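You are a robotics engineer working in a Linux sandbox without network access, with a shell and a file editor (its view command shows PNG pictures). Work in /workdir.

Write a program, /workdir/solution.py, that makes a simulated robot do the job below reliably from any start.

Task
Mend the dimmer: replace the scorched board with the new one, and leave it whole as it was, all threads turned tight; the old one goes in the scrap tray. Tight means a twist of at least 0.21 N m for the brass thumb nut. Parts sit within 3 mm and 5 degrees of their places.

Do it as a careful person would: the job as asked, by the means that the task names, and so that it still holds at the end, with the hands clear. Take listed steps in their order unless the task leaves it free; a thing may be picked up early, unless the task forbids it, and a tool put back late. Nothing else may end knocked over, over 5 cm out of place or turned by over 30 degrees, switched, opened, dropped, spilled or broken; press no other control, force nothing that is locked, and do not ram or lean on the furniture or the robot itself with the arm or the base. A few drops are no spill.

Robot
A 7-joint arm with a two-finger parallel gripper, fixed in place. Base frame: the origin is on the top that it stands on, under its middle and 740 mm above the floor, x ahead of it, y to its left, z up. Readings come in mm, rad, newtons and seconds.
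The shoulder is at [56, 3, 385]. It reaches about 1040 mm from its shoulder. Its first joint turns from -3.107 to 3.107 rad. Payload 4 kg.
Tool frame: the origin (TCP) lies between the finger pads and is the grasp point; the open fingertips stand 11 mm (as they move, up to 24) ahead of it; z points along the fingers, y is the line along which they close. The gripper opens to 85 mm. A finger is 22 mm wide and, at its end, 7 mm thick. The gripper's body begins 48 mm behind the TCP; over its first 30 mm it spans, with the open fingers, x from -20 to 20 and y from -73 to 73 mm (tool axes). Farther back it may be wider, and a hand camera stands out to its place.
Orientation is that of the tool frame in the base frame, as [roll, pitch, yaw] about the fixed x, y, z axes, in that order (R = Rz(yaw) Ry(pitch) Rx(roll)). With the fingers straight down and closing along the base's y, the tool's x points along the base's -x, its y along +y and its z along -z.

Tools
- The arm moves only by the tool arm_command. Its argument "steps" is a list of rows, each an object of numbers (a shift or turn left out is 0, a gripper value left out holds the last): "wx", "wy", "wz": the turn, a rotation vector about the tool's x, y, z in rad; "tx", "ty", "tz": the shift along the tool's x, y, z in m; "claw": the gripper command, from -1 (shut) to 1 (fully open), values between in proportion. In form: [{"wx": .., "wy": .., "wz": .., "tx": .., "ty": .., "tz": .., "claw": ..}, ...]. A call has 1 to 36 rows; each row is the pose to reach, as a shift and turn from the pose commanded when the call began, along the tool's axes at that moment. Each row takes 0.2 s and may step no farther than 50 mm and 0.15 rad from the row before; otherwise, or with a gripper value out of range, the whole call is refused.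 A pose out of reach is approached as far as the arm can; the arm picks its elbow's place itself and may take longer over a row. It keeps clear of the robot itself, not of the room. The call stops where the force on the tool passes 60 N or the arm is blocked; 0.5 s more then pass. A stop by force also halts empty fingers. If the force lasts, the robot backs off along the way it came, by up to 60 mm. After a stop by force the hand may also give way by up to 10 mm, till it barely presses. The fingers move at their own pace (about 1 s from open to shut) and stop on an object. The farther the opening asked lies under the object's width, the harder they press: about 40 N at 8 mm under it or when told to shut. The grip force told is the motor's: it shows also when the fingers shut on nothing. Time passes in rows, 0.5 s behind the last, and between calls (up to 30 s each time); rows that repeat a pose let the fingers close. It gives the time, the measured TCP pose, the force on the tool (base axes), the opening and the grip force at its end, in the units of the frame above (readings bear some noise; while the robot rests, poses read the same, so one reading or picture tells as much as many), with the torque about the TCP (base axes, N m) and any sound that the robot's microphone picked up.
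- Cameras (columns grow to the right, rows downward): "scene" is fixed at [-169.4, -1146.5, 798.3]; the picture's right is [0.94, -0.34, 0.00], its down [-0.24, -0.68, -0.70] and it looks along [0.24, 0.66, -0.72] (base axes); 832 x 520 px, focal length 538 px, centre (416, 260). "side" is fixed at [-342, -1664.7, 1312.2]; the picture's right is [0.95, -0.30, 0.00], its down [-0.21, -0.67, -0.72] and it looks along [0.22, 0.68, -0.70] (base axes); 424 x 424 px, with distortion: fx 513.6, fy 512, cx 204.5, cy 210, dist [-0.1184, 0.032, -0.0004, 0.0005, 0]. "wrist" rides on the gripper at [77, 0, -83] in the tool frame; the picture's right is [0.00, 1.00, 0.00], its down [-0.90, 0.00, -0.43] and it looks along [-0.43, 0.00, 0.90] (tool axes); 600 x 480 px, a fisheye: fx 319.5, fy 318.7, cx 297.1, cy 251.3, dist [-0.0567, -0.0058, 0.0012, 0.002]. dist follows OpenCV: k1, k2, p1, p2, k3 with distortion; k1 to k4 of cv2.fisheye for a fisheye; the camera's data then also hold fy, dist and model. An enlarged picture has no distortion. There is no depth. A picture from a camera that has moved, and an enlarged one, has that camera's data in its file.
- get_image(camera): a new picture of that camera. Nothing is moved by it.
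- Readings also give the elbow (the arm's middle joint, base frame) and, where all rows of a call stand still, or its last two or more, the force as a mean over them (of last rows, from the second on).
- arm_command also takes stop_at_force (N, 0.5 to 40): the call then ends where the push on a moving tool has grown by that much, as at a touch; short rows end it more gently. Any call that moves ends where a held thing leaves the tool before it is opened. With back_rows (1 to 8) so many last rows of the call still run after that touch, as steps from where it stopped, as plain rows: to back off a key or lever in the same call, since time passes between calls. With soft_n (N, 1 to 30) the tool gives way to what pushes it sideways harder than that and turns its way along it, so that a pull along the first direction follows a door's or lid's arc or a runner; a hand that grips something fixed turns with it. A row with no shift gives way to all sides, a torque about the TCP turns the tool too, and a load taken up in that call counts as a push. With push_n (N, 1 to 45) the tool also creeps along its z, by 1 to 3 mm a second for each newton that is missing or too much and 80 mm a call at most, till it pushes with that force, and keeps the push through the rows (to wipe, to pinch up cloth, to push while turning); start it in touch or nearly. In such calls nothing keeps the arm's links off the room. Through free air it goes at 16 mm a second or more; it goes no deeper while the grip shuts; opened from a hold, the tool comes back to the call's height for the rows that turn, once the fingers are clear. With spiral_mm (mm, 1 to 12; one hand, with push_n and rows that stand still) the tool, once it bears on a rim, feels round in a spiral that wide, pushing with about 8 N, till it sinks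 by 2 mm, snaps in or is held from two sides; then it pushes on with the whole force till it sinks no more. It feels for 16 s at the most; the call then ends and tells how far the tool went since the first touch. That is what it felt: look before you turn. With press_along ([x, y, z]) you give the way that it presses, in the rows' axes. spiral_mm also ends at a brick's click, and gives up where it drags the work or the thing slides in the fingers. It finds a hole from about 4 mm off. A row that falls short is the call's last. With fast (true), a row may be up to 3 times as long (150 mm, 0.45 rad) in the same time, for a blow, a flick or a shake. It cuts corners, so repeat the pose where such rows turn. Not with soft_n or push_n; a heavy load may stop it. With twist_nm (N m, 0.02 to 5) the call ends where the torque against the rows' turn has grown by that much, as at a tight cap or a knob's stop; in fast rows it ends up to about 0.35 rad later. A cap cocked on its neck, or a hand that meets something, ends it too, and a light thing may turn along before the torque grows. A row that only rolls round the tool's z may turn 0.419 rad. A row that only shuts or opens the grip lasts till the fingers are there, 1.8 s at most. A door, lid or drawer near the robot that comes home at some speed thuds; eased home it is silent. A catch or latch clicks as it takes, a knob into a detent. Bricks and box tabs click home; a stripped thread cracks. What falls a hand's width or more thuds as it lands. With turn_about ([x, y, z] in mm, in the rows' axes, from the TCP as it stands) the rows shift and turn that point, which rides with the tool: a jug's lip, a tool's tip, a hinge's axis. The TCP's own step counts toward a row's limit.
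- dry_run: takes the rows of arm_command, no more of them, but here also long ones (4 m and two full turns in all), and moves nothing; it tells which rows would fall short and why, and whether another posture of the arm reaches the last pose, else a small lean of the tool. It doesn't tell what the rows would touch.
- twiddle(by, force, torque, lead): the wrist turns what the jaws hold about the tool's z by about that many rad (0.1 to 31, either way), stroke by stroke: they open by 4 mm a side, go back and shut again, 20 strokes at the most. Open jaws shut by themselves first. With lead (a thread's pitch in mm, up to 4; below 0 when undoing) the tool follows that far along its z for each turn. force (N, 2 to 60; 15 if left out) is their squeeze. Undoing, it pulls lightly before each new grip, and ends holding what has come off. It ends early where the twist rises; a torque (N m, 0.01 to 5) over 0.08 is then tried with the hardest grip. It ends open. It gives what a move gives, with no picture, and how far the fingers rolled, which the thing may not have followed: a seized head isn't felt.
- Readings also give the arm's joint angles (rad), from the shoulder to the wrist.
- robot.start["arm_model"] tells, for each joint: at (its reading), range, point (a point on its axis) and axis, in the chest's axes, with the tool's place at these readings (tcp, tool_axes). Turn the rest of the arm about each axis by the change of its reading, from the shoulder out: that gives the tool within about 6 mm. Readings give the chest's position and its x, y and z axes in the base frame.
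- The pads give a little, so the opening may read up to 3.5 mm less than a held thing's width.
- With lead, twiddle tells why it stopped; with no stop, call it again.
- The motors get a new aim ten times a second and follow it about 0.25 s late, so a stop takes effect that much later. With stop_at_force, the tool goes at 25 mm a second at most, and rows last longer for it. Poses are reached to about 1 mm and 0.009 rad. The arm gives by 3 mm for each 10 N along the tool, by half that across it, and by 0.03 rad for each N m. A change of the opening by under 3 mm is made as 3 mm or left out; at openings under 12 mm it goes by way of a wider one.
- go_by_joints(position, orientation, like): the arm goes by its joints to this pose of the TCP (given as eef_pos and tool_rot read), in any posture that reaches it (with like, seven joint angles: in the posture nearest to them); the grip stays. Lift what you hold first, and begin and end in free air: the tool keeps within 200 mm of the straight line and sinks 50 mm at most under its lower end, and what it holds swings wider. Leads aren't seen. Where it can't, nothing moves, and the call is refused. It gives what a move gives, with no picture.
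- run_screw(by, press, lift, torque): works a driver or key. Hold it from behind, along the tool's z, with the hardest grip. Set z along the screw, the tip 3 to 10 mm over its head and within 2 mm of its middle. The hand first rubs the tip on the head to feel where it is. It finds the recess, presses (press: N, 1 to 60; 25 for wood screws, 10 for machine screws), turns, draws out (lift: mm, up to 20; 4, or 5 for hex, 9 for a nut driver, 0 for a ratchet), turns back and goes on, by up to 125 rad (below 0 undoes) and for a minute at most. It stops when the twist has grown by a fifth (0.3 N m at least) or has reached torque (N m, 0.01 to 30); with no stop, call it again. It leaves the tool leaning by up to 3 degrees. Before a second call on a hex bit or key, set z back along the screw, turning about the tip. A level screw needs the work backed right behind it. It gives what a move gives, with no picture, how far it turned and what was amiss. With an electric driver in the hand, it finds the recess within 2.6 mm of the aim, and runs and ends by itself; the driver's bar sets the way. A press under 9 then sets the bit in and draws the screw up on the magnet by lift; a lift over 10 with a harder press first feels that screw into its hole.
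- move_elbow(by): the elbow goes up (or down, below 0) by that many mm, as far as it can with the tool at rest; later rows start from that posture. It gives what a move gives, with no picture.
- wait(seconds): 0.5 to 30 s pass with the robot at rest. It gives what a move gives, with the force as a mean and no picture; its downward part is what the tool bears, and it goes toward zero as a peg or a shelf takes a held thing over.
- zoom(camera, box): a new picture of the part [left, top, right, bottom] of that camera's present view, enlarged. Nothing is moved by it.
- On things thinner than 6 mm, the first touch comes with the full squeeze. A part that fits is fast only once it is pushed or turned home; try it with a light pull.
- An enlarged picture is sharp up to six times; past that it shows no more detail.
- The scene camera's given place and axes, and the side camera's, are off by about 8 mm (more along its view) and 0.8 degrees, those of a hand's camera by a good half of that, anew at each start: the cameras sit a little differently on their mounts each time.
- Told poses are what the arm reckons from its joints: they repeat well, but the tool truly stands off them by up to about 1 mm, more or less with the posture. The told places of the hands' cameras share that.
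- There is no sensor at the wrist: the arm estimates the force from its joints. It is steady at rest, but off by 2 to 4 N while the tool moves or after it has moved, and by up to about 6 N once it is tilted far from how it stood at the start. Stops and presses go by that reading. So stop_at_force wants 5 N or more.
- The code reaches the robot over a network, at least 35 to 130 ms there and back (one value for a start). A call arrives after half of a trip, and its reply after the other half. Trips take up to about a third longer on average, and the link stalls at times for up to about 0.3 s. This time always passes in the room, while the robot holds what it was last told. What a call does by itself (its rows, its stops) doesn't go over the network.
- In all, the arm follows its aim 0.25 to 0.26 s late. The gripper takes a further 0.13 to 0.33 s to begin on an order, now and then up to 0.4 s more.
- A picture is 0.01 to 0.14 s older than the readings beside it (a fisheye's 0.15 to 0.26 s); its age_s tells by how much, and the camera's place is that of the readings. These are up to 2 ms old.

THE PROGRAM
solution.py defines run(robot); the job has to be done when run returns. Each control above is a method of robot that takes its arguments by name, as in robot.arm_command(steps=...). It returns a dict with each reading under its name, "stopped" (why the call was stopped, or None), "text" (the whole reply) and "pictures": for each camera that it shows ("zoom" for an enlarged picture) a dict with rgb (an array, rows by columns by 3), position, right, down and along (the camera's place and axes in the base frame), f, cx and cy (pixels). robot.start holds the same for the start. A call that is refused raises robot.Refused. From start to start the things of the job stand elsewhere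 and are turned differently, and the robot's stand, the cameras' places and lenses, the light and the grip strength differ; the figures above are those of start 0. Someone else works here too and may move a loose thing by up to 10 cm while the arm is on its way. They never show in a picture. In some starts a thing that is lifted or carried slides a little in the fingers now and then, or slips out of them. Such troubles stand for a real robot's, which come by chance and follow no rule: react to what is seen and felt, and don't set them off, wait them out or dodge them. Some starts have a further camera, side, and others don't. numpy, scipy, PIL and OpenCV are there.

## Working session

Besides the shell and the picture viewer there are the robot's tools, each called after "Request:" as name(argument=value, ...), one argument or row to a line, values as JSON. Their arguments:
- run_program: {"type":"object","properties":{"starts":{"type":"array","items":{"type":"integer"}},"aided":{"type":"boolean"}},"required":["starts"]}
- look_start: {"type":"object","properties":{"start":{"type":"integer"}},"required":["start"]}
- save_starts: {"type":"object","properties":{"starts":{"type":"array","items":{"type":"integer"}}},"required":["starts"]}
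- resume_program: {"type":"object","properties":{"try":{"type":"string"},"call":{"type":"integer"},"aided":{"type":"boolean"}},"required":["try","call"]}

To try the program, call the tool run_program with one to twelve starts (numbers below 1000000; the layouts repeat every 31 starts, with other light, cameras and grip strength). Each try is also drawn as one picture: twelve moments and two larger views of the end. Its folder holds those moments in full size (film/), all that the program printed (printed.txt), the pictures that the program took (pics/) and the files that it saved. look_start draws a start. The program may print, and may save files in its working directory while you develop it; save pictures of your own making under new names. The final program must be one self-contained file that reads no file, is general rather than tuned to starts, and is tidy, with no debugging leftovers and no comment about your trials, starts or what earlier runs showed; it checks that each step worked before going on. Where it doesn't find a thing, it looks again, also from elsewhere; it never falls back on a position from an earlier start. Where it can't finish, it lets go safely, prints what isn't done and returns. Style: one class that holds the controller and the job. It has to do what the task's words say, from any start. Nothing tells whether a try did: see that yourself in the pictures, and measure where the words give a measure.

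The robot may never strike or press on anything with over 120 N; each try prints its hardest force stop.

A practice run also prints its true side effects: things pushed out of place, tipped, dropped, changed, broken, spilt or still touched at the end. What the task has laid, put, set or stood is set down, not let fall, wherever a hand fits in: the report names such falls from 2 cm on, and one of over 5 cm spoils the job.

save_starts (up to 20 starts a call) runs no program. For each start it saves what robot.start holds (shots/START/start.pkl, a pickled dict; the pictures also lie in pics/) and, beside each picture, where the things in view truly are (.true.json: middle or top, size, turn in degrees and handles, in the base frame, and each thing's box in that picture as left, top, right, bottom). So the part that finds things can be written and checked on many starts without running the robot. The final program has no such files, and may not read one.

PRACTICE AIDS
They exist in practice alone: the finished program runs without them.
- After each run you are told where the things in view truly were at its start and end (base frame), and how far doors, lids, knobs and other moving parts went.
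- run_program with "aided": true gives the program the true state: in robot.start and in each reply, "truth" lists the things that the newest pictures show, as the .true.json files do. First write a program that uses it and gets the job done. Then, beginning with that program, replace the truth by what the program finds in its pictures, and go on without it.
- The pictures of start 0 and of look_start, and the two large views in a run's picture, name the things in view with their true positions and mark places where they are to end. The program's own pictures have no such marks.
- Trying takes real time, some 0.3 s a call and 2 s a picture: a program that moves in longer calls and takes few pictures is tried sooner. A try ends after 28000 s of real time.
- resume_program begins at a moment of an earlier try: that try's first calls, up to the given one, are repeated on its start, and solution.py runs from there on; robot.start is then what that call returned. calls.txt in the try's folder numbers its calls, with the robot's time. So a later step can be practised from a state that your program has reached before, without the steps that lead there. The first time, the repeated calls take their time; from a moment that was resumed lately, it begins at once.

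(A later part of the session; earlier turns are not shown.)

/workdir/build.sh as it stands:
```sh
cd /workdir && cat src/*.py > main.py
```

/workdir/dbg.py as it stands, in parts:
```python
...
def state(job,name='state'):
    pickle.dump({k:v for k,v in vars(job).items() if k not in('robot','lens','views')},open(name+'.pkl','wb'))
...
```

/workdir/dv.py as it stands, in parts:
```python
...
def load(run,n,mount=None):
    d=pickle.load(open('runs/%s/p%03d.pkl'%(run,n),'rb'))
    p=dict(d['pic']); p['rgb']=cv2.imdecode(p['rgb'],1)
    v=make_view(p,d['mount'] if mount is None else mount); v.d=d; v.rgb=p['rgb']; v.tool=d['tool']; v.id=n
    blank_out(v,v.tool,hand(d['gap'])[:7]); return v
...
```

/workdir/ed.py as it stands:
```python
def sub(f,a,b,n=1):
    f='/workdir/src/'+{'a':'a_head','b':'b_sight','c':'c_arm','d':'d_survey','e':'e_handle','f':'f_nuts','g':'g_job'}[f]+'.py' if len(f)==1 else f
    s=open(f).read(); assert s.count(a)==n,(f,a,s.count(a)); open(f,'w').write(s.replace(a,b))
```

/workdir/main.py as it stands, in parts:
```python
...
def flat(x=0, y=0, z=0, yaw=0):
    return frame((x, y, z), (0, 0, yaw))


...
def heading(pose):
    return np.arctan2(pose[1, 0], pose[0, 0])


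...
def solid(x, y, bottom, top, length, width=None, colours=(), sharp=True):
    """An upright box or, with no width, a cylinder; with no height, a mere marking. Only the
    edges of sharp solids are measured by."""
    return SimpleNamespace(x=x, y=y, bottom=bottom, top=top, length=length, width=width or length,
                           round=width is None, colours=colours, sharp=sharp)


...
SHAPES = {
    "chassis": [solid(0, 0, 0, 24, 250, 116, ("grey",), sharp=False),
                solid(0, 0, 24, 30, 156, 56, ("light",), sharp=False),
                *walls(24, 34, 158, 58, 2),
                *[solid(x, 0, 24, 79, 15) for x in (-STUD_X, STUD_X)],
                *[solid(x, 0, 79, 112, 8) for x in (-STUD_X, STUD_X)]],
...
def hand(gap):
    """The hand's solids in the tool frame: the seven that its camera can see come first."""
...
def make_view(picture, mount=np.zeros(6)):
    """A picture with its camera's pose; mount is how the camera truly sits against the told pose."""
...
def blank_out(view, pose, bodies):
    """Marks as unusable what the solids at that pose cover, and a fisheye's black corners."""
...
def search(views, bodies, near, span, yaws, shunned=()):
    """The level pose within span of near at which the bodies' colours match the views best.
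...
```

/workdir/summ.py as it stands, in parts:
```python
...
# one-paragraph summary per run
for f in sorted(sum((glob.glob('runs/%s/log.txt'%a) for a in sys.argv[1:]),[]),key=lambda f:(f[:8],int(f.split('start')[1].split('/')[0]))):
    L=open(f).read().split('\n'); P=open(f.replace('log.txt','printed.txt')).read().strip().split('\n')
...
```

Request:
run_program(
  starts=[8,10,11,17,28,18,19,20,21,24,26,30],
  aided=true,
)

```text
start 8: the program crashed; ended at 36 s after 25 calls; force stops 0; side effects: none; picture: runs/028_start8/film.png
truly, at the start (base frame, mm): dimmer chassis middle [324.0, 517.0, 57.0], turned -153.0 degrees; new board middle [405.0, 361.0, 24.0], turned -162.0 degrees; vented cover middle [324.0, 517.0, 72.0], turned -153.0 degrees; brass thumb nut middle [408.0, 559.0, 103.0], turned -153.0 degrees; brass thumb nut middle [240.0, 474.0, 103.0], turned -153.0 degrees; scrap top [142.0, 296.0, 4.0], turned 120.0 degrees; scrap tray middle [142.0, 296.0, 13.0], turned 120.0 degrees
truly, at the end (base frame, mm): dimmer chassis middle [324.0, 517.0, 57.0], turned -153.0 degrees; new board middle [405.0, 361.0, 24.0], turned -162.0 degrees; vented cover middle [324.0, 517.0, 72.0], turned -153.0 degrees; brass thumb nut middle [408.0, 559.0, 103.0], turned -153.0 degrees; brass thumb nut middle [240.0, 474.0, 103.0], turned -153.0 degrees; scrap top [142.0, 296.0, 4.0], turned 120.0 degrees; parts bin middle [828.0, 466.0, 63.0], turned -132.0 degrees
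Traceback (most recent call last):
  File "solution.py", line 5, in run
    try: j.run()
         ~~~~~^^
  File "/workdir/main.py", line 1278, in run
    while steps and self.persist(*steps[0][1:]):
                    ~~~~~~~~~~~~^^^^^^^^^^^^^^^
  File "/workdir/main.py", line 1265, in persist
    step(*arguments)
    ~~~~^^^^^^^^^^^^
  File "/workdir/dbg.py", line 33, in g
    try: return f(self,*a,**k)
                ~^^^^^^^^^^^^^
  File "/workdir/main.py", line 837, in survey
    if not all(self.spot(name, views, 650) for name in ("chassis", "tray", "new board")):
           ~~~^^^^^^^^^^^^^^^^^^^^^^^^^^^^^^^^^^^^^^^^^^^^^^^^^^^^^^^^^^^^^^^^^^^^^^^^^^
  File "/workdir/main.py", line 837, in <genexpr>
    if not all(self.spot(name, views, 650) for name in ("chassis", "tray", "new board")):
               ~~~~~~~~~^^^^^^^^^^^^^^^^^^
  File "/workdir/main.py", line 823, in spot
    pose, score = search(views, bodies, last, span, yaws, twins)
                  ~~~~~~^^^^^^^^^^^^^^^^^^^^^^^^^^^^^^^^^^^^^^^^
  File "/workdir/dbg.py", line 57, in search2
    t=time.time(); p,s=search(views,bodies,near,span,*a,**k); log(' search',[getattr(v,'id',0) for v in views],len(bodies),span,'score %.2f'%s,xyy(p),'was',xyy(near),'%.1fs'%(time.time()-t)); return p,s
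                       ~~~~~~^^^^^^^^^^^^^^^^^^^^^^^^^^^^^^^
  File "/workdir/main.py", line 381, in search
    border = int(max(norm(point[:2]) for point, _, _ in tests) / step) + 2
                 ~~~^^^^^^^^^^^^^^^^^^^^^^^^^^^^^^^^^^^^^^^^^^
ValueError: max() iterable argument is empty

start 10: the program crashed; ended at 43 s after 26 calls; force stops 0; side effects: none; picture: runs/028_start10/film.png
truly, at the start (base frame, mm): dimmer chassis middle [363.0, 360.0, 57.0], turned 55.0 degrees; new board middle [122.0, 266.0, 24.0], turned 88.0 degrees; vented cover middle [363.0, 360.0, 72.0], turned 55.0 degrees; brass thumb nut middle [309.0, 283.0, 103.0], turned 55.0 degrees; brass thumb nut middle [417.0, 436.0, 103.0], turned 55.0 degrees; scrap top [534.0, 608.0, 4.0], turned 41.0 degrees
truly, at the end (base frame, mm): dimmer chassis middle [363.0, 360.0, 57.0], turned 55.0 degrees; new board middle [122.0, 266.0, 24.0], turned 88.0 degrees; vented cover middle [363.0, 360.0, 72.0], turned 55.0 degrees; brass thumb nut middle [309.0, 283.0, 103.0], turned 55.0 degrees; brass thumb nut middle [417.0, 436.0, 103.0], turned 55.0 degrees; scrap top [534.0, 608.0, 4.0], turned 41.0 degrees; leaflet middle [45.0, 571.0, 133.0], turned 59.0 degrees
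Traceback (most recent call last):
  File "solution.py", line 5, in run
    try: j.run()
         ~~~~~^^
  File "/workdir/main.py", line 1278, in run
    while steps and self.persist(*steps[0][1:]):
                    ~~~~~~~~~~~~^^^^^^^^^^^^^^^
  File "/workdir/main.py", line 1265, in persist
    step(*arguments)
    ~~~~^^^^^^^^^^^^
  File "/workdir/dbg.py", line 33, in g
    try: return f(self,*a,**k)
                ~^^^^^^^^^^^^^
  File "/workdir/main.py", line 837, in survey
    if not all(self.spot(name, views, 650) for name in ("chassis", "tray", "new board")):
           ~~~^^^^^^^^^^^^^^^^^^^^^^^^^^^^^^^^^^^^^^^^^^^^^^^^^^^^^^^^^^^^^^^^^^^^^^^^^^
  File "/workdir/main.py", line 837, in <genexpr>
    if not all(self.spot(name, views, 650) for name in ("chassis", "tray", "new board")):
               ~~~~~~~~~^^^^^^^^^^^^^^^^^^
  File "/workdir/main.py", line 823, in spot
    pose, score = search(views, bodies, last, span, yaws, twins)
                  ~~~~~~^^^^^^^^^^^^^^^^^^^^^^^^^^^^^^^^^^^^^^^^
  File "/workdir/dbg.py", line 57, in search2
    t=time.time(); p,s=search(views,bodies,near,span,*a,**k); log(' search',[getattr(v,'id',0) for v in views],len(bodies),span,'score %.2f'%s,xyy(p),'was',xyy(near),'%.1fs'%(time.time()-t)); return p,s
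                       ~~~~~~^^^^^^^^^^^^^^^^^^^^^^^^^^^^^^^
  File "/workdir/main.py", line 381, in search
    border = int(max(norm(point[:2]) for point, _, _ in tests) / step) + 2
                 ~~~^^^^^^^^^^^^^^^^^^^^^^^^^^^^^^^^^^^^^^^^^^
ValueError: max() iterable argument is empty

start 11: the program crashed; ended at 35 s after 24 calls; force stops 0; side effects: none; picture: runs/028_start11/film.png
truly, at the start (base frame, mm): dimmer chassis middle [339.0, 529.0, 57.0], turned -120.0 degrees; new board middle [545.0, 527.0, 24.0], turned -146.0 degrees; vented cover middle [339.0, 529.0, 72.0], turned -120.0 degrees; brass thumb nut middle [386.0, 610.0, 103.0], turned -120.0 degrees; brass thumb nut middle [292.0, 447.0, 103.0], turned -120.0 degrees; scrap top [175.0, 306.0, 4.0], turned 158.0 degrees; leaflet middle [505.0, 203.0, 133.0], turned -124.0 degrees; scrap tray middle [175.0, 306.0, 13.0], turned 158.0 degrees
truly, at the end (base frame, mm): dimmer chassis middle [339.0, 529.0, 57.0], turned -120.0 degrees; new board middle [545.0, 527.0, 24.0], turned -146.0 degrees; vented cover middle [339.0, 529.0, 72.0], turned -120.0 degrees; brass thumb nut middle [386.0, 610.0, 103.0], turned -120.0 degrees; brass thumb nut middle [292.0, 447.0, 103.0], turned -120.0 degrees; scrap top [175.0, 306.0, 4.0], turned 158.0 degrees; masking tape middle [220.0, -142.0, 13.0], turned -135.0 degrees; leaflet middle [505.0, 203.0, 133.0], turned -124.0 degrees
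Traceback (most recent call last):
  File "solution.py", line 5, in run
    try: j.run()
         ~~~~~^^
  File "/workdir/main.py", line 1278, in run
    while steps and self.persist(*steps[0][1:]):
                    ~~~~~~~~~~~~^^^^^^^^^^^^^^^
  File "/workdir/main.py", line 1265, in persist
    step(*arguments)
    ~~~~^^^^^^^^^^^^
  File "/workdir/dbg.py", line 33, in g
    try: return f(self,*a,**k)
                ~^^^^^^^^^^^^^
  File "/workdir/main.py", line 837, in survey
    if not all(self.spot(name, views, 650) for name in ("chassis", "tray", "new board")):
           ~~~^^^^^^^^^^^^^^^^^^^^^^^^^^^^^^^^^^^^^^^^^^^^^^^^^^^^^^^^^^^^^^^^^^^^^^^^^^
  File "/workdir/main.py", line 837, in <genexpr>
    if not all(self.spot(name, views, 650) for name in ("chassis", "tray", "new board")):
               ~~~~~~~~~^^^^^^^^^^^^^^^^^^
  File "/workdir/main.py", line 823, in spot
    pose, score = search(views, bodies, last, span, yaws, twins)
                  ~~~~~~^^^^^^^^^^^^^^^^^^^^^^^^^^^^^^^^^^^^^^^^
  File "/workdir/dbg.py", line 57, in search2
    t=time.time(); p,s=search(views,bodies,near,span,*a,**k); log(' search',[getattr(v,'id',0) for v in views],len(bodies),span,'score %.2f'%s,xyy(p),'was',xyy(near),'%.1fs'%(time.time()-t)); return p,s
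                       ~~~~~~^^^^^^^^^^^^^^^^^^^^^^^^^^^^^^^
  File "/workdir/main.py", line 381, in search
    border = int(max(norm(point[:2]) for point, _, _ in tests) / step) + 2
                 ~~~^^^^^^^^^^^^^^^^^^^^^^^^^^^^^^^^^^^^^^^^^^
ValueError: max() iterable argument is empty

start 17: the program crashed; ended at 47 s after 30 calls; force stops 0; side effects: none; picture: runs/028_start17/film.png
truly, at the start (base frame, mm): dimmer chassis middle [430.0, -3.0, 57.0], turned 0.0 degrees; new board middle [350.0, 125.0, 24.0], turned 161.0 degrees; vented cover middle [430.0, -3.0, 72.0], turned 0.0 degrees; brass thumb nut middle [336.0, -4.0, 103.0], turned 0.0 degrees; brass thumb nut middle [524.0, -2.0, 103.0], turned 0.0 degrees; scrap top [820.0, 86.0, 4.0], turned -35.0 degrees; leaflet middle [452.0, 319.0, 133.0], turned -8.0 degrees
truly, at the end (base frame, mm): dimmer chassis middle [430.0, -3.0, 57.0], turned 0.0 degrees; new board middle [350.0, 125.0, 24.0], turned 161.0 degrees; vented cover middle [430.0, -3.0, 72.0], turned 0.0 degrees; brass thumb nut middle [336.0, -4.0, 103.0], turned 0.0 degrees; brass thumb nut middle [524.0, -2.0, 103.0], turned 0.0 degrees; scrap top [820.0, 86.0, 4.0], turned -35.0 degrees; leaflet middle [452.0, 319.0, 133.0], turned -8.0 degrees
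Traceback (most recent call last):
  File "solution.py", line 5, in run
    try: j.run()
         ~~~~~^^
  File "/workdir/main.py", line 1278, in run
    while steps and self.persist(*steps[0][1:]):
                    ~~~~~~~~~~~~^^^^^^^^^^^^^^^
  File "/workdir/main.py", line 1265, in persist
    step(*arguments)
    ~~~~^^^^^^^^^^^^
  File "/workdir/dbg.py", line 33, in g
    try: return f(self,*a,**k)
                ~^^^^^^^^^^^^^
  File "/workdir/main.py", line 837, in survey
    if not all(self.spot(name, views, 650) for name in ("chassis", "tray", "new board")):
           ~~~^^^^^^^^^^^^^^^^^^^^^^^^^^^^^^^^^^^^^^^^^^^^^^^^^^^^^^^^^^^^^^^^^^^^^^^^^^
  File "/workdir/main.py", line 837, in <genexpr>
    if not all(self.spot(name, views, 650) for name in ("chassis", "tray", "new board")):
               ~~~~~~~~~^^^^^^^^^^^^^^^^^^
  File "/workdir/main.py", line 823, in spot
    pose, score = search(views, bodies, last, span, yaws, twins)
                  ~~~~~~^^^^^^^^^^^^^^^^^^^^^^^^^^^^^^^^^^^^^^^^
  File "/workdir/dbg.py", line 57, in search2
    t=time.time(); p,s=search(views,bodies,near,span,*a,**k); log(' search',[getattr(v,'id',0) for v in views],len(bodies),span,'score %.2f'%s,xyy(p),'was',xyy(near),'%.1fs'%(time.time()-t)); return p,s
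                       ~~~~~~^^^^^^^^^^^^^^^^^^^^^^^^^^^^^^^
  File "/workdir/main.py", line 381, in search
    border = int(max(norm(point[:2]) for point, _, _ in tests) / step) + 2
                 ~~~^^^^^^^^^^^^^^^^^^^^^^^^^^^^^^^^^^^^^^^^^^
ValueError: max() iterable argument is empty

start 28: the program crashed; ended at 50 s after 33 calls; force stops 0; side effects: none; picture: runs/028_start28/film.png
truly, at the start (base frame, mm): dimmer chassis middle [33.0, 614.0, 57.0], turned -82.0 degrees; new board middle [211.0, 539.0, 24.0], turned -82.0 degrees; vented cover middle [33.0, 614.0, 72.0], turned -82.0 degrees; brass thumb nut middle [19.0, 707.0, 103.0], turned -82.0 degrees; brass thumb nut middle [46.0, 521.0, 103.0], turned -82.0 degrees; scrap top [213.0, 282.0, 4.0], turned 109.0 degrees; leaflet middle [459.0, 339.0, 133.0], turned -88.0 degrees; scrap tray middle [213.0, 282.0, 13.0], turned 109.0 degrees; masking tape middle [456.0, 55.0, 13.0], turned -90.0 degrees
truly, at the end (base frame, mm): dimmer chassis middle [33.0, 614.0, 57.0], turned -82.0 degrees; new board middle [211.0, 539.0, 24.0], turned -82.0 degrees; vented cover middle [33.0, 614.0, 72.0], turned -82.0 degrees; brass thumb nut middle [19.0, 707.0, 103.0], turned -82.0 degrees; brass thumb nut middle [46.0, 521.0, 103.0], turned -82.0 degrees; scrap top [213.0, 282.0, 4.0], turned 109.0 degrees; leaflet middle [459.0, 339.0, 133.0], turned -88.0 degrees; scrap tray middle [213.0, 282.0, 13.0], turned 109.0 degrees; masking tape middle [456.0, 55.0, 13.0], turned -90.0 degrees
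Traceback (most recent call last):
  File "solution.py", line 5, in run
    try: j.run()
         ~~~~~^^
  File "/workdir/main.py", line 1278, in run
    while steps and self.persist(*steps[0][1:]):
                    ~~~~~~~~~~~~^^^^^^^^^^^^^^^
  File "/workdir/main.py", line 1265, in persist
    step(*arguments)
    ~~~~^^^^^^^^^^^^
  File "/workdir/dbg.py", line 33, in g
    try: return f(self,*a,**k)
                ~^^^^^^^^^^^^^
  File "/workdir/main.py", line 837, in survey
    if not all(self.spot(name, views, 650) for name in ("chassis", "tray", "new board")):
           ~~~^^^^^^^^^^^^^^^^^^^^^^^^^^^^^^^^^^^^^^^^^^^^^^^^^^^^^^^^^^^^^^^^^^^^^^^^^^
  File "/workdir/main.py", line 837, in <genexpr>
    if not all(self.spot(name, views, 650) for name in ("chassis", "tray", "new board")):
               ~~~~~~~~~^^^^^^^^^^^^^^^^^^
  File "/workdir/main.py", line 823, in spot
    pose, score = search(views, bodies, last, span, yaws, twins)
                  ~~~~~~^^^^^^^^^^^^^^^^^^^^^^^^^^^^^^^^^^^^^^^^
  File "/workdir/dbg.py", line 57, in search2
    t=time.time(); p,s=search(views,bodies,near,span,*a,**k); log(' search',[getattr(v,'id',0) for v in views],len(bodies),span,'score %.2f'%s,xyy(p),'was',xyy(near),'%.1fs'%(time.time()-t)); return p,s
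                       ~~~~~~^^^^^^^^^^^^^^^^^^^^^^^^^^^^^^^
  File "/workdir/main.py", line 381, in search
    border = int(max(norm(point[:2]) for point, _, _ in tests) / step) + 2
                 ~~~^^^^^^^^^^^^^^^^^^^^^^^^^^^^^^^^^^^^^^^^^^
ValueError: max() iterable argument is empty

start 18: the program crashed; ended at 56 s after 35 calls; force stops 0; side effects: none; picture: runs/028_start18/film.png
truly, at the start (base frame, mm): dimmer chassis middle [436.0, 77.0, 57.0], turned -3.0 degrees; new board middle [207.0, 166.0, 24.0], turned 131.0 degrees; vented cover middle [436.0, 77.0, 72.0], turned -3.0 degrees; brass thumb nut middle [342.0, 82.0, 103.0], turned -3.0 degrees; brass thumb nut middle [530.0, 72.0, 103.0], turned -3.0 degrees; scrap top [703.0, 174.0, 4.0], turned -14.0 degrees; leaflet middle [463.0, 406.0, 133.0], turned -11.0 degrees
truly, at the end (base frame, mm): dimmer chassis middle [436.0, 77.0, 57.0], turned -3.0 degrees; new board middle [207.0, 166.0, 24.0], turned 131.0 degrees; vented cover middle [436.0, 77.0, 72.0], turned -3.0 degrees; brass thumb nut middle [342.0, 82.0, 103.0], turned -3.0 degrees; brass thumb nut middle [530.0, 72.0, 103.0], turned -3.0 degrees; scrap top [703.0, 174.0, 4.0], turned -14.0 degrees; leaflet middle [463.0, 406.0, 133.0], turned -11.0 degrees
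Traceback (most recent call last):
  File "solution.py", line 5, in run
    try: j.run()
         ~~~~~^^
  File "/workdir/main.py", line 1278, in run
    while steps and self.persist(*steps[0][1:]):
                    ~~~~~~~~~~~~^^^^^^^^^^^^^^^
  File "/workdir/main.py", line 1265, in persist
    step(*arguments)
    ~~~~^^^^^^^^^^^^
  File "/workdir/dbg.py", line 33, in g
    try: return f(self,*a,**k)
                ~^^^^^^^^^^^^^
  File "/workdir/main.py", line 837, in survey
    if not all(self.spot(name, views, 650) for name in ("chassis", "tray", "new board")):
           ~~~^^^^^^^^^^^^^^^^^^^^^^^^^^^^^^^^^^^^^^^^^^^^^^^^^^^^^^^^^^^^^^^^^^^^^^^^^^
  File "/workdir/main.py", line 837, in <genexpr>
    if not all(self.spot(name, views, 650) for name in ("chassis", "tray", "new board")):
               ~~~~~~~~~^^^^^^^^^^^^^^^^^^
  File "/workdir/main.py", line 823, in spot
    pose, score = search(views, bodies, last, span, yaws, twins)
                  ~~~~~~^^^^^^^^^^^^^^^^^^^^^^^^^^^^^^^^^^^^^^^^
  File "/workdir/dbg.py", line 57, in search2
    t=time.time(); p,s=search(views,bodies,near,span,*a,**k); log(' search',[getattr(v,'id',0) for v in views],len(bodies),span,'score %.2f'%s,xyy(p),'was',xyy(near),'%.1fs'%(time.time()-t)); return p,s
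                       ~~~~~~^^^^^^^^^^^^^^^^^^^^^^^^^^^^^^^
  File "/workdir/main.py", line 381, in search
    border = int(max(norm(point[:2]) for point, _, _ in tests) / step) + 2
                 ~~~^^^^^^^^^^^^^^^^^^^^^^^^^^^^^^^^^^^^^^^^^^
ValueError: max() iterable argument is empty

start 19: the program crashed; ended at 45 s after 29 calls; force stops 0; side effects: none; picture: runs/028_start19/film.png
truly, at the start (base frame, mm): dimmer chassis middle [511.0, 95.0, 57.0], turned -17.0 degrees; new board middle [252.0, 146.0, 24.0], turned -63.0 degrees; vented cover middle [510.0, 95.0, 72.0], turned -17.0 degrees; brass thumb nut middle [421.0, 123.0, 103.0], turned -17.0 degrees; brass thumb nut middle [600.0, 67.0, 103.0], turned -17.0 degrees; scrap top [817.0, 106.0, 4.0], turned -6.0 degrees; leaflet middle [545.0, 336.0, 133.0], turned 3.0 degrees; parts bin middle [35.0, 406.0, 63.0], turned 3.0 degrees
truly, at the end (base frame, mm): dimmer chassis middle [511.0, 95.0, 57.0], turned -17.0 degrees; new board middle [252.0, 146.0, 24.0], turned -63.0 degrees; vented cover middle [510.0, 95.0, 72.0], turned -17.0 degrees; brass thumb nut middle [421.0, 123.0, 103.0], turned -17.0 degrees; brass thumb nut middle [600.0, 67.0, 103.0], turned -17.0 degrees; scrap top [817.0, 106.0, 4.0], turned -6.0 degrees
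Traceback (most recent call last):
  File "solution.py", line 5, in run
    try: j.run()
         ~~~~~^^
  File "/workdir/main.py", line 1278, in run
    while steps and self.persist(*steps[0][1:]):
                    ~~~~~~~~~~~~^^^^^^^^^^^^^^^
  File "/workdir/main.py", line 1265, in persist
    step(*arguments)
    ~~~~^^^^^^^^^^^^
  File "/workdir/dbg.py", line 33, in g
    try: return f(self,*a,**k)
                ~^^^^^^^^^^^^^
  File "/workdir/main.py", line 837, in survey
    if not all(self.spot(name, views, 650) for name in ("chassis", "tray", "new board")):
           ~~~^^^^^^^^^^^^^^^^^^^^^^^^^^^^^^^^^^^^^^^^^^^^^^^^^^^^^^^^^^^^^^^^^^^^^^^^^^
  File "/workdir/main.py", line 837, in <genexpr>
    if not all(self.spot(name, views, 650) for name in ("chassis", "tray", "new board")):
               ~~~~~~~~~^^^^^^^^^^^^^^^^^^
  File "/workdir/main.py", line 823, in spot
    pose, score = search(views, bodies, last, span, yaws, twins)
                  ~~~~~~^^^^^^^^^^^^^^^^^^^^^^^^^^^^^^^^^^^^^^^^
  File "/workdir/dbg.py", line 57, in search2
    t=time.time(); p,s=search(views,bodies,near,span,*a,**k); log(' search',[getattr(v,'id',0) for v in views],len(bodies),span,'score %.2f'%s,xyy(p),'was',xyy(near),'%.1fs'%(time.time()-t)); return p,s
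                       ~~~~~~^^^^^^^^^^^^^^^^^^^^^^^^^^^^^^^
  File "/workdir/main.py", line 381, in search
    border = int(max(norm(point[:2]) for point, _, _ in tests) / step) + 2
                 ~~~^^^^^^^^^^^^^^^^^^^^^^^^^^^^^^^^^^^^^^^^^^
ValueError: max() iterable argument is empty

start 20: the program crashed; ended at 36 s after 26 calls; force stops 0; side effects: none; picture: runs/028_start20/film.png
truly, at the start (base frame, mm): dimmer chassis middle [440.0, 44.0, 57.0], turned -34.0 degrees; new board middle [213.0, 80.0, 24.0], turned -68.0 degrees; vented cover middle [440.0, 44.0, 72.0], turned -34.0 degrees; brass thumb nut middle [362.0, 97.0, 103.0], turned -34.0 degrees; brass thumb nut middle [517.0, -9.0, 103.0], turned -34.0 degrees; scrap top [771.0, 134.0, 4.0], turned 17.0 degrees; leaflet middle [454.0, 375.0, 133.0], turned 2.0 degrees
truly, at the end (base frame, mm): dimmer chassis middle [440.0, 44.0, 57.0], turned -34.0 degrees; new board middle [213.0, 80.0, 24.0], turned -68.0 degrees; vented cover middle [440.0, 44.0, 72.0], turned -34.0 degrees; brass thumb nut middle [362.0, 97.0, 103.0], turned -34.0 degrees; brass thumb nut middle [517.0, -9.0, 103.0], turned -34.0 degrees; scrap top [771.0, 134.0, 4.0], turned 17.0 degrees; scrap tray middle [771.0, 134.0, 13.0], turned 17.0 degrees
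Traceback (most recent call last):
  File "solution.py", line 5, in run
    try: j.run()
         ~~~~~^^
  File "/workdir/main.py", line 1278, in run
    while steps and self.persist(*steps[0][1:]):
                    ~~~~~~~~~~~~^^^^^^^^^^^^^^^
  File "/workdir/main.py", line 1265, in persist
    step(*arguments)
    ~~~~^^^^^^^^^^^^
  File "/workdir/dbg.py", line 33, in g
    try: return f(self,*a,**k)
                ~^^^^^^^^^^^^^
  File "/workdir/main.py", line 837, in survey
    if not all(self.spot(name, views, 650) for name in ("chassis", "tray", "new board")):
           ~~~^^^^^^^^^^^^^^^^^^^^^^^^^^^^^^^^^^^^^^^^^^^^^^^^^^^^^^^^^^^^^^^^^^^^^^^^^^
  File "/workdir/main.py", line 837, in <genexpr>
    if not all(self.spot(name, views, 650) for name in ("chassis", "tray", "new board")):
               ~~~~~~~~~^^^^^^^^^^^^^^^^^^
  File "/workdir/main.py", line 823, in spot
    pose, score = search(views, bodies, last, span, yaws, twins)
                  ~~~~~~^^^^^^^^^^^^^^^^^^^^^^^^^^^^^^^^^^^^^^^^
  File "/workdir/dbg.py", line 57, in search2
    t=time.time(); p,s=search(views,bodies,near,span,*a,**k); log(' search',[getattr(v,'id',0) for v in views],len(bodies),span,'score %.2f'%s,xyy(p),'was',xyy(near),'%.1fs'%(time.time()-t)); return p,s
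                       ~~~~~~^^^^^^^^^^^^^^^^^^^^^^^^^^^^^^^
  File "/workdir/main.py", line 381, in search
    border = int(max(norm(point[:2]) for point, _, _ in tests) / step) + 2
                 ~~~^^^^^^^^^^^^^^^^^^^^^^^^^^^^^^^^^^^^^^^^^^
ValueError: max() iterable argument is empty

start 21: the program crashed; ended at 46 s after 28 calls; force stops 0; side effects: none; picture: runs/028_start21/film.png
truly, at the start (base frame, mm): dimmer chassis middle [504.0, 70.0, 57.0], turned -23.0 degrees; new board middle [273.0, 112.0, 24.0], turned 82.0 degrees; vented cover middle [504.0, 70.0, 72.0], turned -23.0 degrees; brass thumb nut middle [418.0, 107.0, 103.0], turned -23.0 degrees; brass thumb nut middle [591.0, 33.0, 103.0], turned -23.0 degrees; scrap top [779.0, 19.0, 4.0], turned 1.0 degrees; scrap tray middle [779.0, 19.0, 13.0], turned 1.0 degrees
truly, at the end (base frame, mm): dimmer chassis middle [504.0, 70.0, 57.0], turned -23.0 degrees; new board middle [273.0, 112.0, 24.0], turned 82.0 degrees; vented cover middle [504.0, 70.0, 72.0], turned -23.0 degrees; brass thumb nut middle [418.0, 107.0, 103.0], turned -23.0 degrees; brass thumb nut middle [591.0, 33.0, 103.0], turned -23.0 degrees; scrap top [779.0, 19.0, 4.0], turned 1.0 degrees; leaflet middle [531.0, 394.0, 133.0], turned -8.0 degrees; masking tape middle [895.0, 406.0, 13.0], turned 0.0 degrees; scrap tray middle [779.0, 19.0, 13.0], turned 1.0 degrees
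Traceback (most recent call last):
  File "solution.py", line 5, in run
    try: j.run()
         ~~~~~^^
  File "/workdir/main.py", line 1278, in run
    while steps and self.persist(*steps[0][1:]):
                    ~~~~~~~~~~~~^^^^^^^^^^^^^^^
  File "/workdir/main.py", line 1265, in persist
    step(*arguments)
    ~~~~^^^^^^^^^^^^
  File "/workdir/dbg.py", line 33, in g
    try: return f(self,*a,**k)
                ~^^^^^^^^^^^^^
  File "/workdir/main.py", line 837, in survey
    if not all(self.spot(name, views, 650) for name in ("chassis", "tray", "new board")):
           ~~~^^^^^^^^^^^^^^^^^^^^^^^^^^^^^^^^^^^^^^^^^^^^^^^^^^^^^^^^^^^^^^^^^^^^^^^^^^
  File "/workdir/main.py", line 837, in <genexpr>
    if not all(self.spot(name, views, 650) for name in ("chassis", "tray", "new board")):
               ~~~~~~~~~^^^^^^^^^^^^^^^^^^
  File "/workdir/main.py", line 823, in spot
    pose, score = search(views, bodies, last, span, yaws, twins)
                  ~~~~~~^^^^^^^^^^^^^^^^^^^^^^^^^^^^^^^^^^^^^^^^
  File "/workdir/dbg.py", line 57, in search2
    t=time.time(); p,s=search(views,bodies,near,span,*a,**k); log(' search',[getattr(v,'id',0) for v in views],len(bodies),span,'score %.2f'%s,xyy(p),'was',xyy(near),'%.1fs'%(time.time()-t)); return p,s
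                       ~~~~~~^^^^^^^^^^^^^^^^^^^^^^^^^^^^^^^
  File "/workdir/main.py", line 381, in search
    border = int(max(norm(point[:2]) for point, _, _ in tests) / step) + 2
                 ~~~^^^^^^^^^^^^^^^^^^^^^^^^^^^^^^^^^^^^^^^^^^
ValueError: max() iterable argument is empty

start 24: the program crashed; ended at 46 s after 32 calls; force stops 0; side effects: none; picture: runs/028_start24/film.png
truly, at the start (base frame, mm): dimmer chassis middle [486.0, 172.0, 57.0], turned -15.0 degrees; new board middle [184.0, 152.0, 24.0], turned 20.0 degrees; vented cover middle [486.0, 172.0, 72.0], turned -15.0 degrees; brass thumb nut middle [395.0, 196.0, 103.0], turned -15.0 degrees; brass thumb nut middle [576.0, 147.0, 103.0], turned -15.0 degrees; scrap top [760.0, 221.0, 4.0], turned -18.0 degrees; parts bin middle [35.0, 456.0, 63.0], turned 3.0 degrees; leaflet middle [579.0, 448.0, 133.0], turned -9.0 degrees
truly, at the end (base frame, mm): dimmer chassis middle [486.0, 172.0, 57.0], turned -15.0 degrees; new board middle [184.0, 152.0, 24.0], turned 20.0 degrees; vented cover middle [486.0, 172.0, 72.0], turned -15.0 degrees; brass thumb nut middle [395.0, 196.0, 103.0], turned -15.0 degrees; brass thumb nut middle [576.0, 147.0, 103.0], turned -15.0 degrees; scrap top [760.0, 221.0, 4.0], turned -18.0 degrees
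Traceback (most recent call last):
  File "solution.py", line 5, in run
    try: j.run()
         ~~~~~^^
  File "/workdir/main.py", line 1278, in run
    while steps and self.persist(*steps[0][1:]):
                    ~~~~~~~~~~~~^^^^^^^^^^^^^^^
  File "/workdir/main.py", line 1265, in persist
    step(*arguments)
    ~~~~^^^^^^^^^^^^
  File "/workdir/dbg.py", line 33, in g
    try: return f(self,*a,**k)
                ~^^^^^^^^^^^^^
  File "/workdir/main.py", line 837, in survey
    if not all(self.spot(name, views, 650) for name in ("chassis", "tray", "new board")):
           ~~~^^^^^^^^^^^^^^^^^^^^^^^^^^^^^^^^^^^^^^^^^^^^^^^^^^^^^^^^^^^^^^^^^^^^^^^^^^
  File "/workdir/main.py", line 837, in <genexpr>
    if not all(self.spot(name, views, 650) for name in ("chassis", "tray", "new board")):
               ~~~~~~~~~^^^^^^^^^^^^^^^^^^
  File "/workdir/main.py", line 823, in spot
    pose, score = search(views, bodies, last, span, yaws, twins)
                  ~~~~~~^^^^^^^^^^^^^^^^^^^^^^^^^^^^^^^^^^^^^^^^
  File "/workdir/dbg.py", line 57, in search2
    t=time.time(); p,s=search(views,bodies,near,span,*a,**k); log(' search',[getattr(v,'id',0) for v in views],len(bodies),span,'score %.2f'%s,xyy(p),'was',xyy(near),'%.1fs'%(time.time()-t)); return p,s
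                       ~~~~~~^^^^^^^^^^^^^^^^^^^^^^^^^^^^^^^
  File "/workdir/main.py", line 381, in search
    border = int(max(norm(point[:2]) for point, _, _ in tests) / step) + 2
                 ~~~^^^^^^^^^^^^^^^^^^^^^^^^^^^^^^^^^^^^^^^^^^
ValueError: max() iterable argument is empty

start 26: the program crashed; ended at 53 s after 34 calls; force stops 0; side effects: none; picture: runs/028_start26/film.png
truly, at the start (base frame, mm): dimmer chassis middle [459.0, 83.0, 57.0], turned 47.0 degrees; new board middle [234.0, 157.0, 24.0], turned 123.0 degrees; vented cover middle [459.0, 83.0, 72.0], turned 47.0 degrees; brass thumb nut middle [395.0, 15.0, 103.0], turned 47.0 degrees; brass thumb nut middle [523.0, 152.0, 103.0], turned 47.0 degrees; scrap top [747.0, 119.0, 4.0], turned 3.0 degrees; scrap tray middle [747.0, 119.0, 13.0], turned 3.0 degrees
truly, at the end (base frame, mm): dimmer chassis middle [459.0, 83.0, 57.0], turned 47.0 degrees; new board middle [234.0, 157.0, 24.0], turned 123.0 degrees; vented cover middle [459.0, 83.0, 72.0], turned 47.0 degrees; brass thumb nut middle [395.0, 15.0, 103.0], turned 47.0 degrees; brass thumb nut middle [523.0, 152.0, 103.0], turned 47.0 degrees; scrap top [747.0, 119.0, 4.0], turned 3.0 degrees; leaflet middle [462.0, 425.0, 133.0], turned 0.0 degrees
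Traceback (most recent call last):
  File "solution.py", line 5, in run
    try: j.run()
         ~~~~~^^
  File "/workdir/main.py", line 1278, in run
    while steps and self.persist(*steps[0][1:]):
                    ~~~~~~~~~~~~^^^^^^^^^^^^^^^
  File "/workdir/main.py", line 1265, in persist
    step(*arguments)
    ~~~~^^^^^^^^^^^^
  File "/workdir/dbg.py", line 33, in g
    try: return f(self,*a,**k)
                ~^^^^^^^^^^^^^
  File "/workdir/main.py", line 837, in survey
    if not all(self.spot(name, views, 650) for name in ("chassis", "tray", "new board")):
           ~~~^^^^^^^^^^^^^^^^^^^^^^^^^^^^^^^^^^^^^^^^^^^^^^^^^^^^^^^^^^^^^^^^^^^^^^^^^^
  File "/workdir/main.py", line 837, in <genexpr>
    if not all(self.spot(name, views, 650) for name in ("chassis", "tray", "new board")):
               ~~~~~~~~~^^^^^^^^^^^^^^^^^^
  File "/workdir/main.py", line 823, in spot
    pose, score = search(views, bodies, last, span, yaws, twins)
                  ~~~~~~^^^^^^^^^^^^^^^^^^^^^^^^^^^^^^^^^^^^^^^^
  File "/workdir/dbg.py", line 57, in search2
    t=time.time(); p,s=search(views,bodies,near,span,*a,**k); log(' search',[getattr(v,'id',0) for v in views],len(bodies),span,'score %.2f'%s,xyy(p),'was',xyy(near),'%.1fs'%(time.time()-t)); return p,s
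                       ~~~~~~^^^^^^^^^^^^^^^^^^^^^^^^^^^^^^^
  File "/workdir/main.py", line 381, in search
    border = int(max(norm(point[:2]) for point, _, _ in tests) / step) + 2
                 ~~~^^^^^^^^^^^^^^^^^^^^^^^^^^^^^^^^^^^^^^^^^^
ValueError: max() iterable argument is empty

start 30: the program crashed; ended at 45 s after 30 calls; force stops 0; side effects: none; picture: runs/028_start30/film.png
truly, at the start (base frame, mm): dimmer chassis middle [452.0, 8.0, 57.0], turned 11.0 degrees; new board middle [243.0, 21.0, 24.0], turned 66.0 degrees; vented cover middle [452.0, 8.0, 72.0], turned 11.0 degrees; brass thumb nut middle [360.0, -11.0, 103.0], turned 11.0 degrees; brass thumb nut middle [544.0, 26.0, 103.0], turned 11.0 degrees; scrap top [720.0, 42.0, 4.0], turned -20.0 degrees; scrap tray middle [720.0, 42.0, 13.0], turned -20.0 degrees
truly, at the end (base frame, mm): dimmer chassis middle [452.0, 8.0, 57.0], turned 11.0 degrees; new board middle [243.0, 21.0, 24.0], turned 66.0 degrees; vented cover middle [452.0, 8.0, 72.0], turned 11.0 degrees; brass thumb nut middle [360.0, -11.0, 103.0], turned 11.0 degrees; brass thumb nut middle [544.0, 26.0, 103.0], turned 11.0 degrees; scrap top [720.0, 42.0, 4.0], turned -20.0 degrees; parts bin middle [35.0, 356.0, 63.0], turned 3.0 degrees
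Traceback (most recent call last):
  File "solution.py", line 5, in run
    try: j.run()
         ~~~~~^^
  File "/workdir/main.py", line 1278, in run
    while steps and self.persist(*steps[0][1:]):
                    ~~~~~~~~~~~~^^^^^^^^^^^^^^^
  File "/workdir/main.py", line 1265, in persist
    step(*arguments)
    ~~~~^^^^^^^^^^^^
  File "/workdir/dbg.py", line 33, in g
    try: return f(self,*a,**k)
                ~^^^^^^^^^^^^^
  File "/workdir/main.py", line 837, in survey
    if not all(self.spot(name, views, 650) for name in ("chassis", "tray", "new board")):
           ~~~^^^^^^^^^^^^^^^^^^^^^^^^^^^^^^^^^^^^^^^^^^^^^^^^^^^^^^^^^^^^^^^^^^^^^^^^^^
  File "/workdir/main.py", line 837, in <genexpr>
    if not all(self.spot(name, views, 650) for name in ("chassis", "tray", "new board")):
               ~~~~~~~~~^^^^^^^^^^^^^^^^^^
  File "/workdir/main.py", line 823, in spot
    pose, score = search(views, bodies, last, span, yaws, twins)
                  ~~~~~~^^^^^^^^^^^^^^^^^^^^^^^^^^^^^^^^^^^^^^^^
  File "/workdir/dbg.py", line 57, in search2
    t=time.time(); p,s=search(views,bodies,near,span,*a,**k); log(' search',[getattr(v,'id',0) for v in views],len(bodies),span,'score %.2f'%s,xyy(p),'was',xyy(near),'%.1fs'%(time.time()-t)); return p,s
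                       ~~~~~~^^^^^^^^^^^^^^^^^^^^^^^^^^^^^^^
  File "/workdir/main.py", line 381, in search
    border = int(max(norm(point[:2]) for point, _, _ in tests) / step) + 2
                 ~~~^^^^^^^^^^^^^^^^^^^^^^^^^^^^^^^^^^^^^^^^^^
ValueError: max() iterable argument is empty
```

```bash
cd /workdir && grep -n -A3 '"tray"' src_v023/a_head.py; cat offjob.py; ls runs/027_start17 | head -20
```

```text
168:    "tray": [solid(0, 0, 0, 4, 208, 108, sharp=False), *walls(0, 25, 210, 110, 3),
169-             solid(0, 0, 20, 20, 210, 110, ("red",), sharp=False)],
170-    **dict.fromkeys(NUTS, NUT), **dict.fromkeys(BOARDS, BOARD),
171-}
from dv import *
def offjob(run,n):
    j=DimmerRepair.__new__(DimmerRepair); vars(j).update(pickle.load(open('runs/%s/state.pkl'%run,'rb')))
    d=pickle.load(open('runs/%s/p%03d.pkl'%(run,n),'rb'))
    for k in ('mount','at','held','hold','mounted','tool','gap'): setattr(j,k,d[k])
    vars(j).update(d['more']); return j
def show(j,extra=()):
    S=dict(vars(j)); S['at']={k:v for k,v in j.at.items() if k!=j.held}; im=topmap(S,extra)
    m=np.array(cells(j.at['chassis'][:3,3])).clip(260,760); return np.ascontiguousarray(im[m[0]-260:m[0]+260,m[1]-260:m[1]+260])
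calls.txt
film
film.png
fits.pkl
log.txt
p001.pkl
p002.pkl
p003.pkl
p004.pkl
p005.pkl
p006.pkl
p007.pkl
p008.pkl
p009.pkl
p010.pkl
p011.pkl
p012.pkl
p013.pkl
p014.pkl
p015.pkl
```

```bash
cd /workdir && python - <<'E'
from ed import sub
sub('a','''             solid(0, 0, 25, 25, 209, 109), solid(0, 0, 25, 25, 204.5, 104.5),
             solid(0, 0, 20, 20, 210, 110, ("red",), sharp=False)],''','''             solid(0, 0, 25, 25, 209, 109, ("red",)), solid(0, 0, 25, 25, 204.5, 104.5)],''')
E
sh build.sh
cat > t_spot.py <<'E'
from offjob import *
import glob
for run in sorted(glob.glob('runs/027_*')):
    run=run[5:]; L=open('runs/%s/log.txt'%run).read().split('\n')
    l=[x for x in L if ' search ' in x][1]; ids=eval(l[l.index('search')+7:].split(']')[0]+']')
    views=[]
    for n in ids:
        d=pickle.load(open('runs/%s/p%03d.pkl'%(run,n),'rb')); p=dict(d['pic']); p['rgb']=cv2.imdecode(p['rgb'],1)
        v=make_view(p); blank_out(v,d['tool'],hand(d['gap'])[:7]); views.append(v)
    S=pickle.load(open('runs/%s/state.pkl'%run,'rb'))
    pose,score=search(views,[(np.eye(4),b) for b in SHAPES['tray']],flat(*S['at']['chassis'][:2,3]),650,np.radians(np.arange(-90,90,3)))
    print(run,'%.2f'%score,pose[:2,3].round(),round(np.degrees(heading(pose))),'| final',S['at']['tray'][:2,3].round(),round(np.degrees(heading(S['at']['tray']))),'| old',l[l.index('score'):][:10])
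E
python t_spot.py
```

```text
027_start10 0.79 [539. 606.] 39 | final [534. 609.] 41 | old score 0.77
027_start11 0.80 [180. 303.] -24 | final [176. 306.] -22 | old score 0.82
027_start12 0.70 [722. 128.] 9 | final [722. 122.] 10 | old score 0.75
027_start14 0.81 [769.  63.] -39 | final [773.  60.] -37 | old score 0.83
027_start15 0.73 [818. 224.] -15 | final [825. 219.] -18 | old score 0.73
027_start16 0.77 [815.  94.] -24 | final [811.  88.] -24 | old score 0.74
027_start17 0.76 [814.  84.] -36 | final [818.  86.] -35 | old score 0.80
027_start22 0.75 [707. 129.] -30 | final [707. 129.] -30 | old score 0.75
027_start23 0.72 [756. -22.] 9 | final [755. -33.] 9 | old score 0.79
027_start28 0.76 [209. 284.] -69 | final [212. 283.] -71 | old score 0.79
027_start4 0.73 [732. 115.] -6 | final [734. 123.] -6 | old score 0.74
027_start8 0.79 [141. 294.] -60 | final [142. 297.] -60 | old score 0.77
```

Request:
run_program(
  starts=[10,17],
  aided=true,
)

```text
start 10: the program ran to its end; ended at 623 s after 350 calls; force stops 1, the hardest at 60 N; side effects: su board is still touched; picture: runs/029_start10/film.png
truly, at the start (base frame, mm): dimmer chassis middle [363.0, 360.0, 57.0], turned 55.0 degrees; new board middle [122.0, 266.0, 24.0], turned 88.0 degrees; vented cover middle [363.0, 360.0, 72.0], turned 55.0 degrees; brass thumb nut middle [309.0, 283.0, 103.0], turned 55.0 degrees; brass thumb nut middle [417.0, 436.0, 103.0], turned 55.0 degrees; scrap top [534.0, 608.0, 4.0], turned 41.0 degrees
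truly, at the end (base frame, mm): dimmer chassis middle [363.0, 360.0, 57.0], turned 55.0 degrees; new board middle [78.0, 309.0, 140.0], turned 49.0 degrees; orange retaining bar middle [206.0, 260.0, 6.0], turned 90.0 degrees; vented cover middle [260.0, 512.0, 48.0], turned 50.0 degrees; brass thumb nut middle [531.0, 459.0, 8.0], turned 90.0 degrees; brass thumb nut middle [278.0, 207.0, 8.0], turned -2.0 degrees; scorched board middle [524.0, 600.0, 28.0], turned 41.0 degrees; scrap top [534.0, 608.0, 4.0], turned 41.0 degrees; leaflet middle [45.0, 571.0, 133.0], turned 59.0 degrees; parts bin middle [-262.0, 312.0, 63.0], turned 48.0 degrees
Trouble: the arm was stopped on its way (stopped in row 6: the force on the tool passed its limit at 60 N (the readings are from after the stop); the commanded pose is now the measured one).
Trouble: the new board does not show clearly in the fingers.
Trouble: the new board does not show clearly in the fingers.
Trouble: the new board does not show clearly in the fingers.
Trouble: the new board does not show clearly in the fingers.
Trouble: the new board does not show clearly in the fingers.
Trouble: the new board does not show clearly in the fingers.
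Trouble: the new board does not show clearly in the fingers.
Trouble: the new board does not show clearly in the fingers.
Trouble: the new board does not show clearly in the fingers.
Trouble: the new board does not show clearly in the fingers.
Trouble: the new board does not show clearly in the fingers.
Not done: put the new board in; put the bar in; put the cover in; put the first nut in; put the second nut in

start 17: the program ran to its end; ended at 747 s after 466 calls; force stops 0; side effects: none; picture: runs/029_start17/film.png
truly, at the start (base frame, mm): dimmer chassis middle [430.0, -3.0, 57.0], turned 0.0 degrees; new board middle [350.0, 125.0, 24.0], turned 161.0 degrees; vented cover middle [430.0, -3.0, 72.0], turned 0.0 degrees; brass thumb nut middle [336.0, -4.0, 103.0], turned 0.0 degrees; brass thumb nut middle [524.0, -2.0, 103.0], turned 0.0 degrees; scrap top [820.0, 86.0, 4.0], turned -35.0 degrees; leaflet middle [452.0, 319.0, 133.0], turned -8.0 degrees
truly, at the end (base frame, mm): dimmer chassis middle [430.0, -3.0, 57.0], turned 0.0 degrees; new board middle [431.0, -2.0, 54.0], turned 1.0 degrees; orange retaining bar middle [430.0, -3.0, 85.0], turned 1.0 degrees; vented cover middle [587.0, -1.0, 58.0], turned 92.0 degrees; brass thumb nut middle [497.0, 153.0, 8.0], turned -5.0 degrees; brass thumb nut middle [479.0, 100.0, 8.0], turned 174.0 degrees; scorched board middle [820.0, 85.0, 28.0], turned -35.0 degrees; scrap top [820.0, 86.0, 4.0], turned -35.0 degrees; scrap tray middle [820.0, 86.0, 13.0], turned -35.0 degrees; leaflet middle [452.0, 319.0, 133.0], turned -8.0 degrees
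Trouble: the new board does not show where it should.
Trouble: the cover is not between the fingers.
Trouble: the cover does not show where it should.
Trouble: the cover does not show where it should.
Trouble: the cover does not show where it should.
Trouble: the cover does not show where it should.
Trouble: the cover does not show where it should.
Not done: put the cover in; put the first nut in; put the second nut in
```

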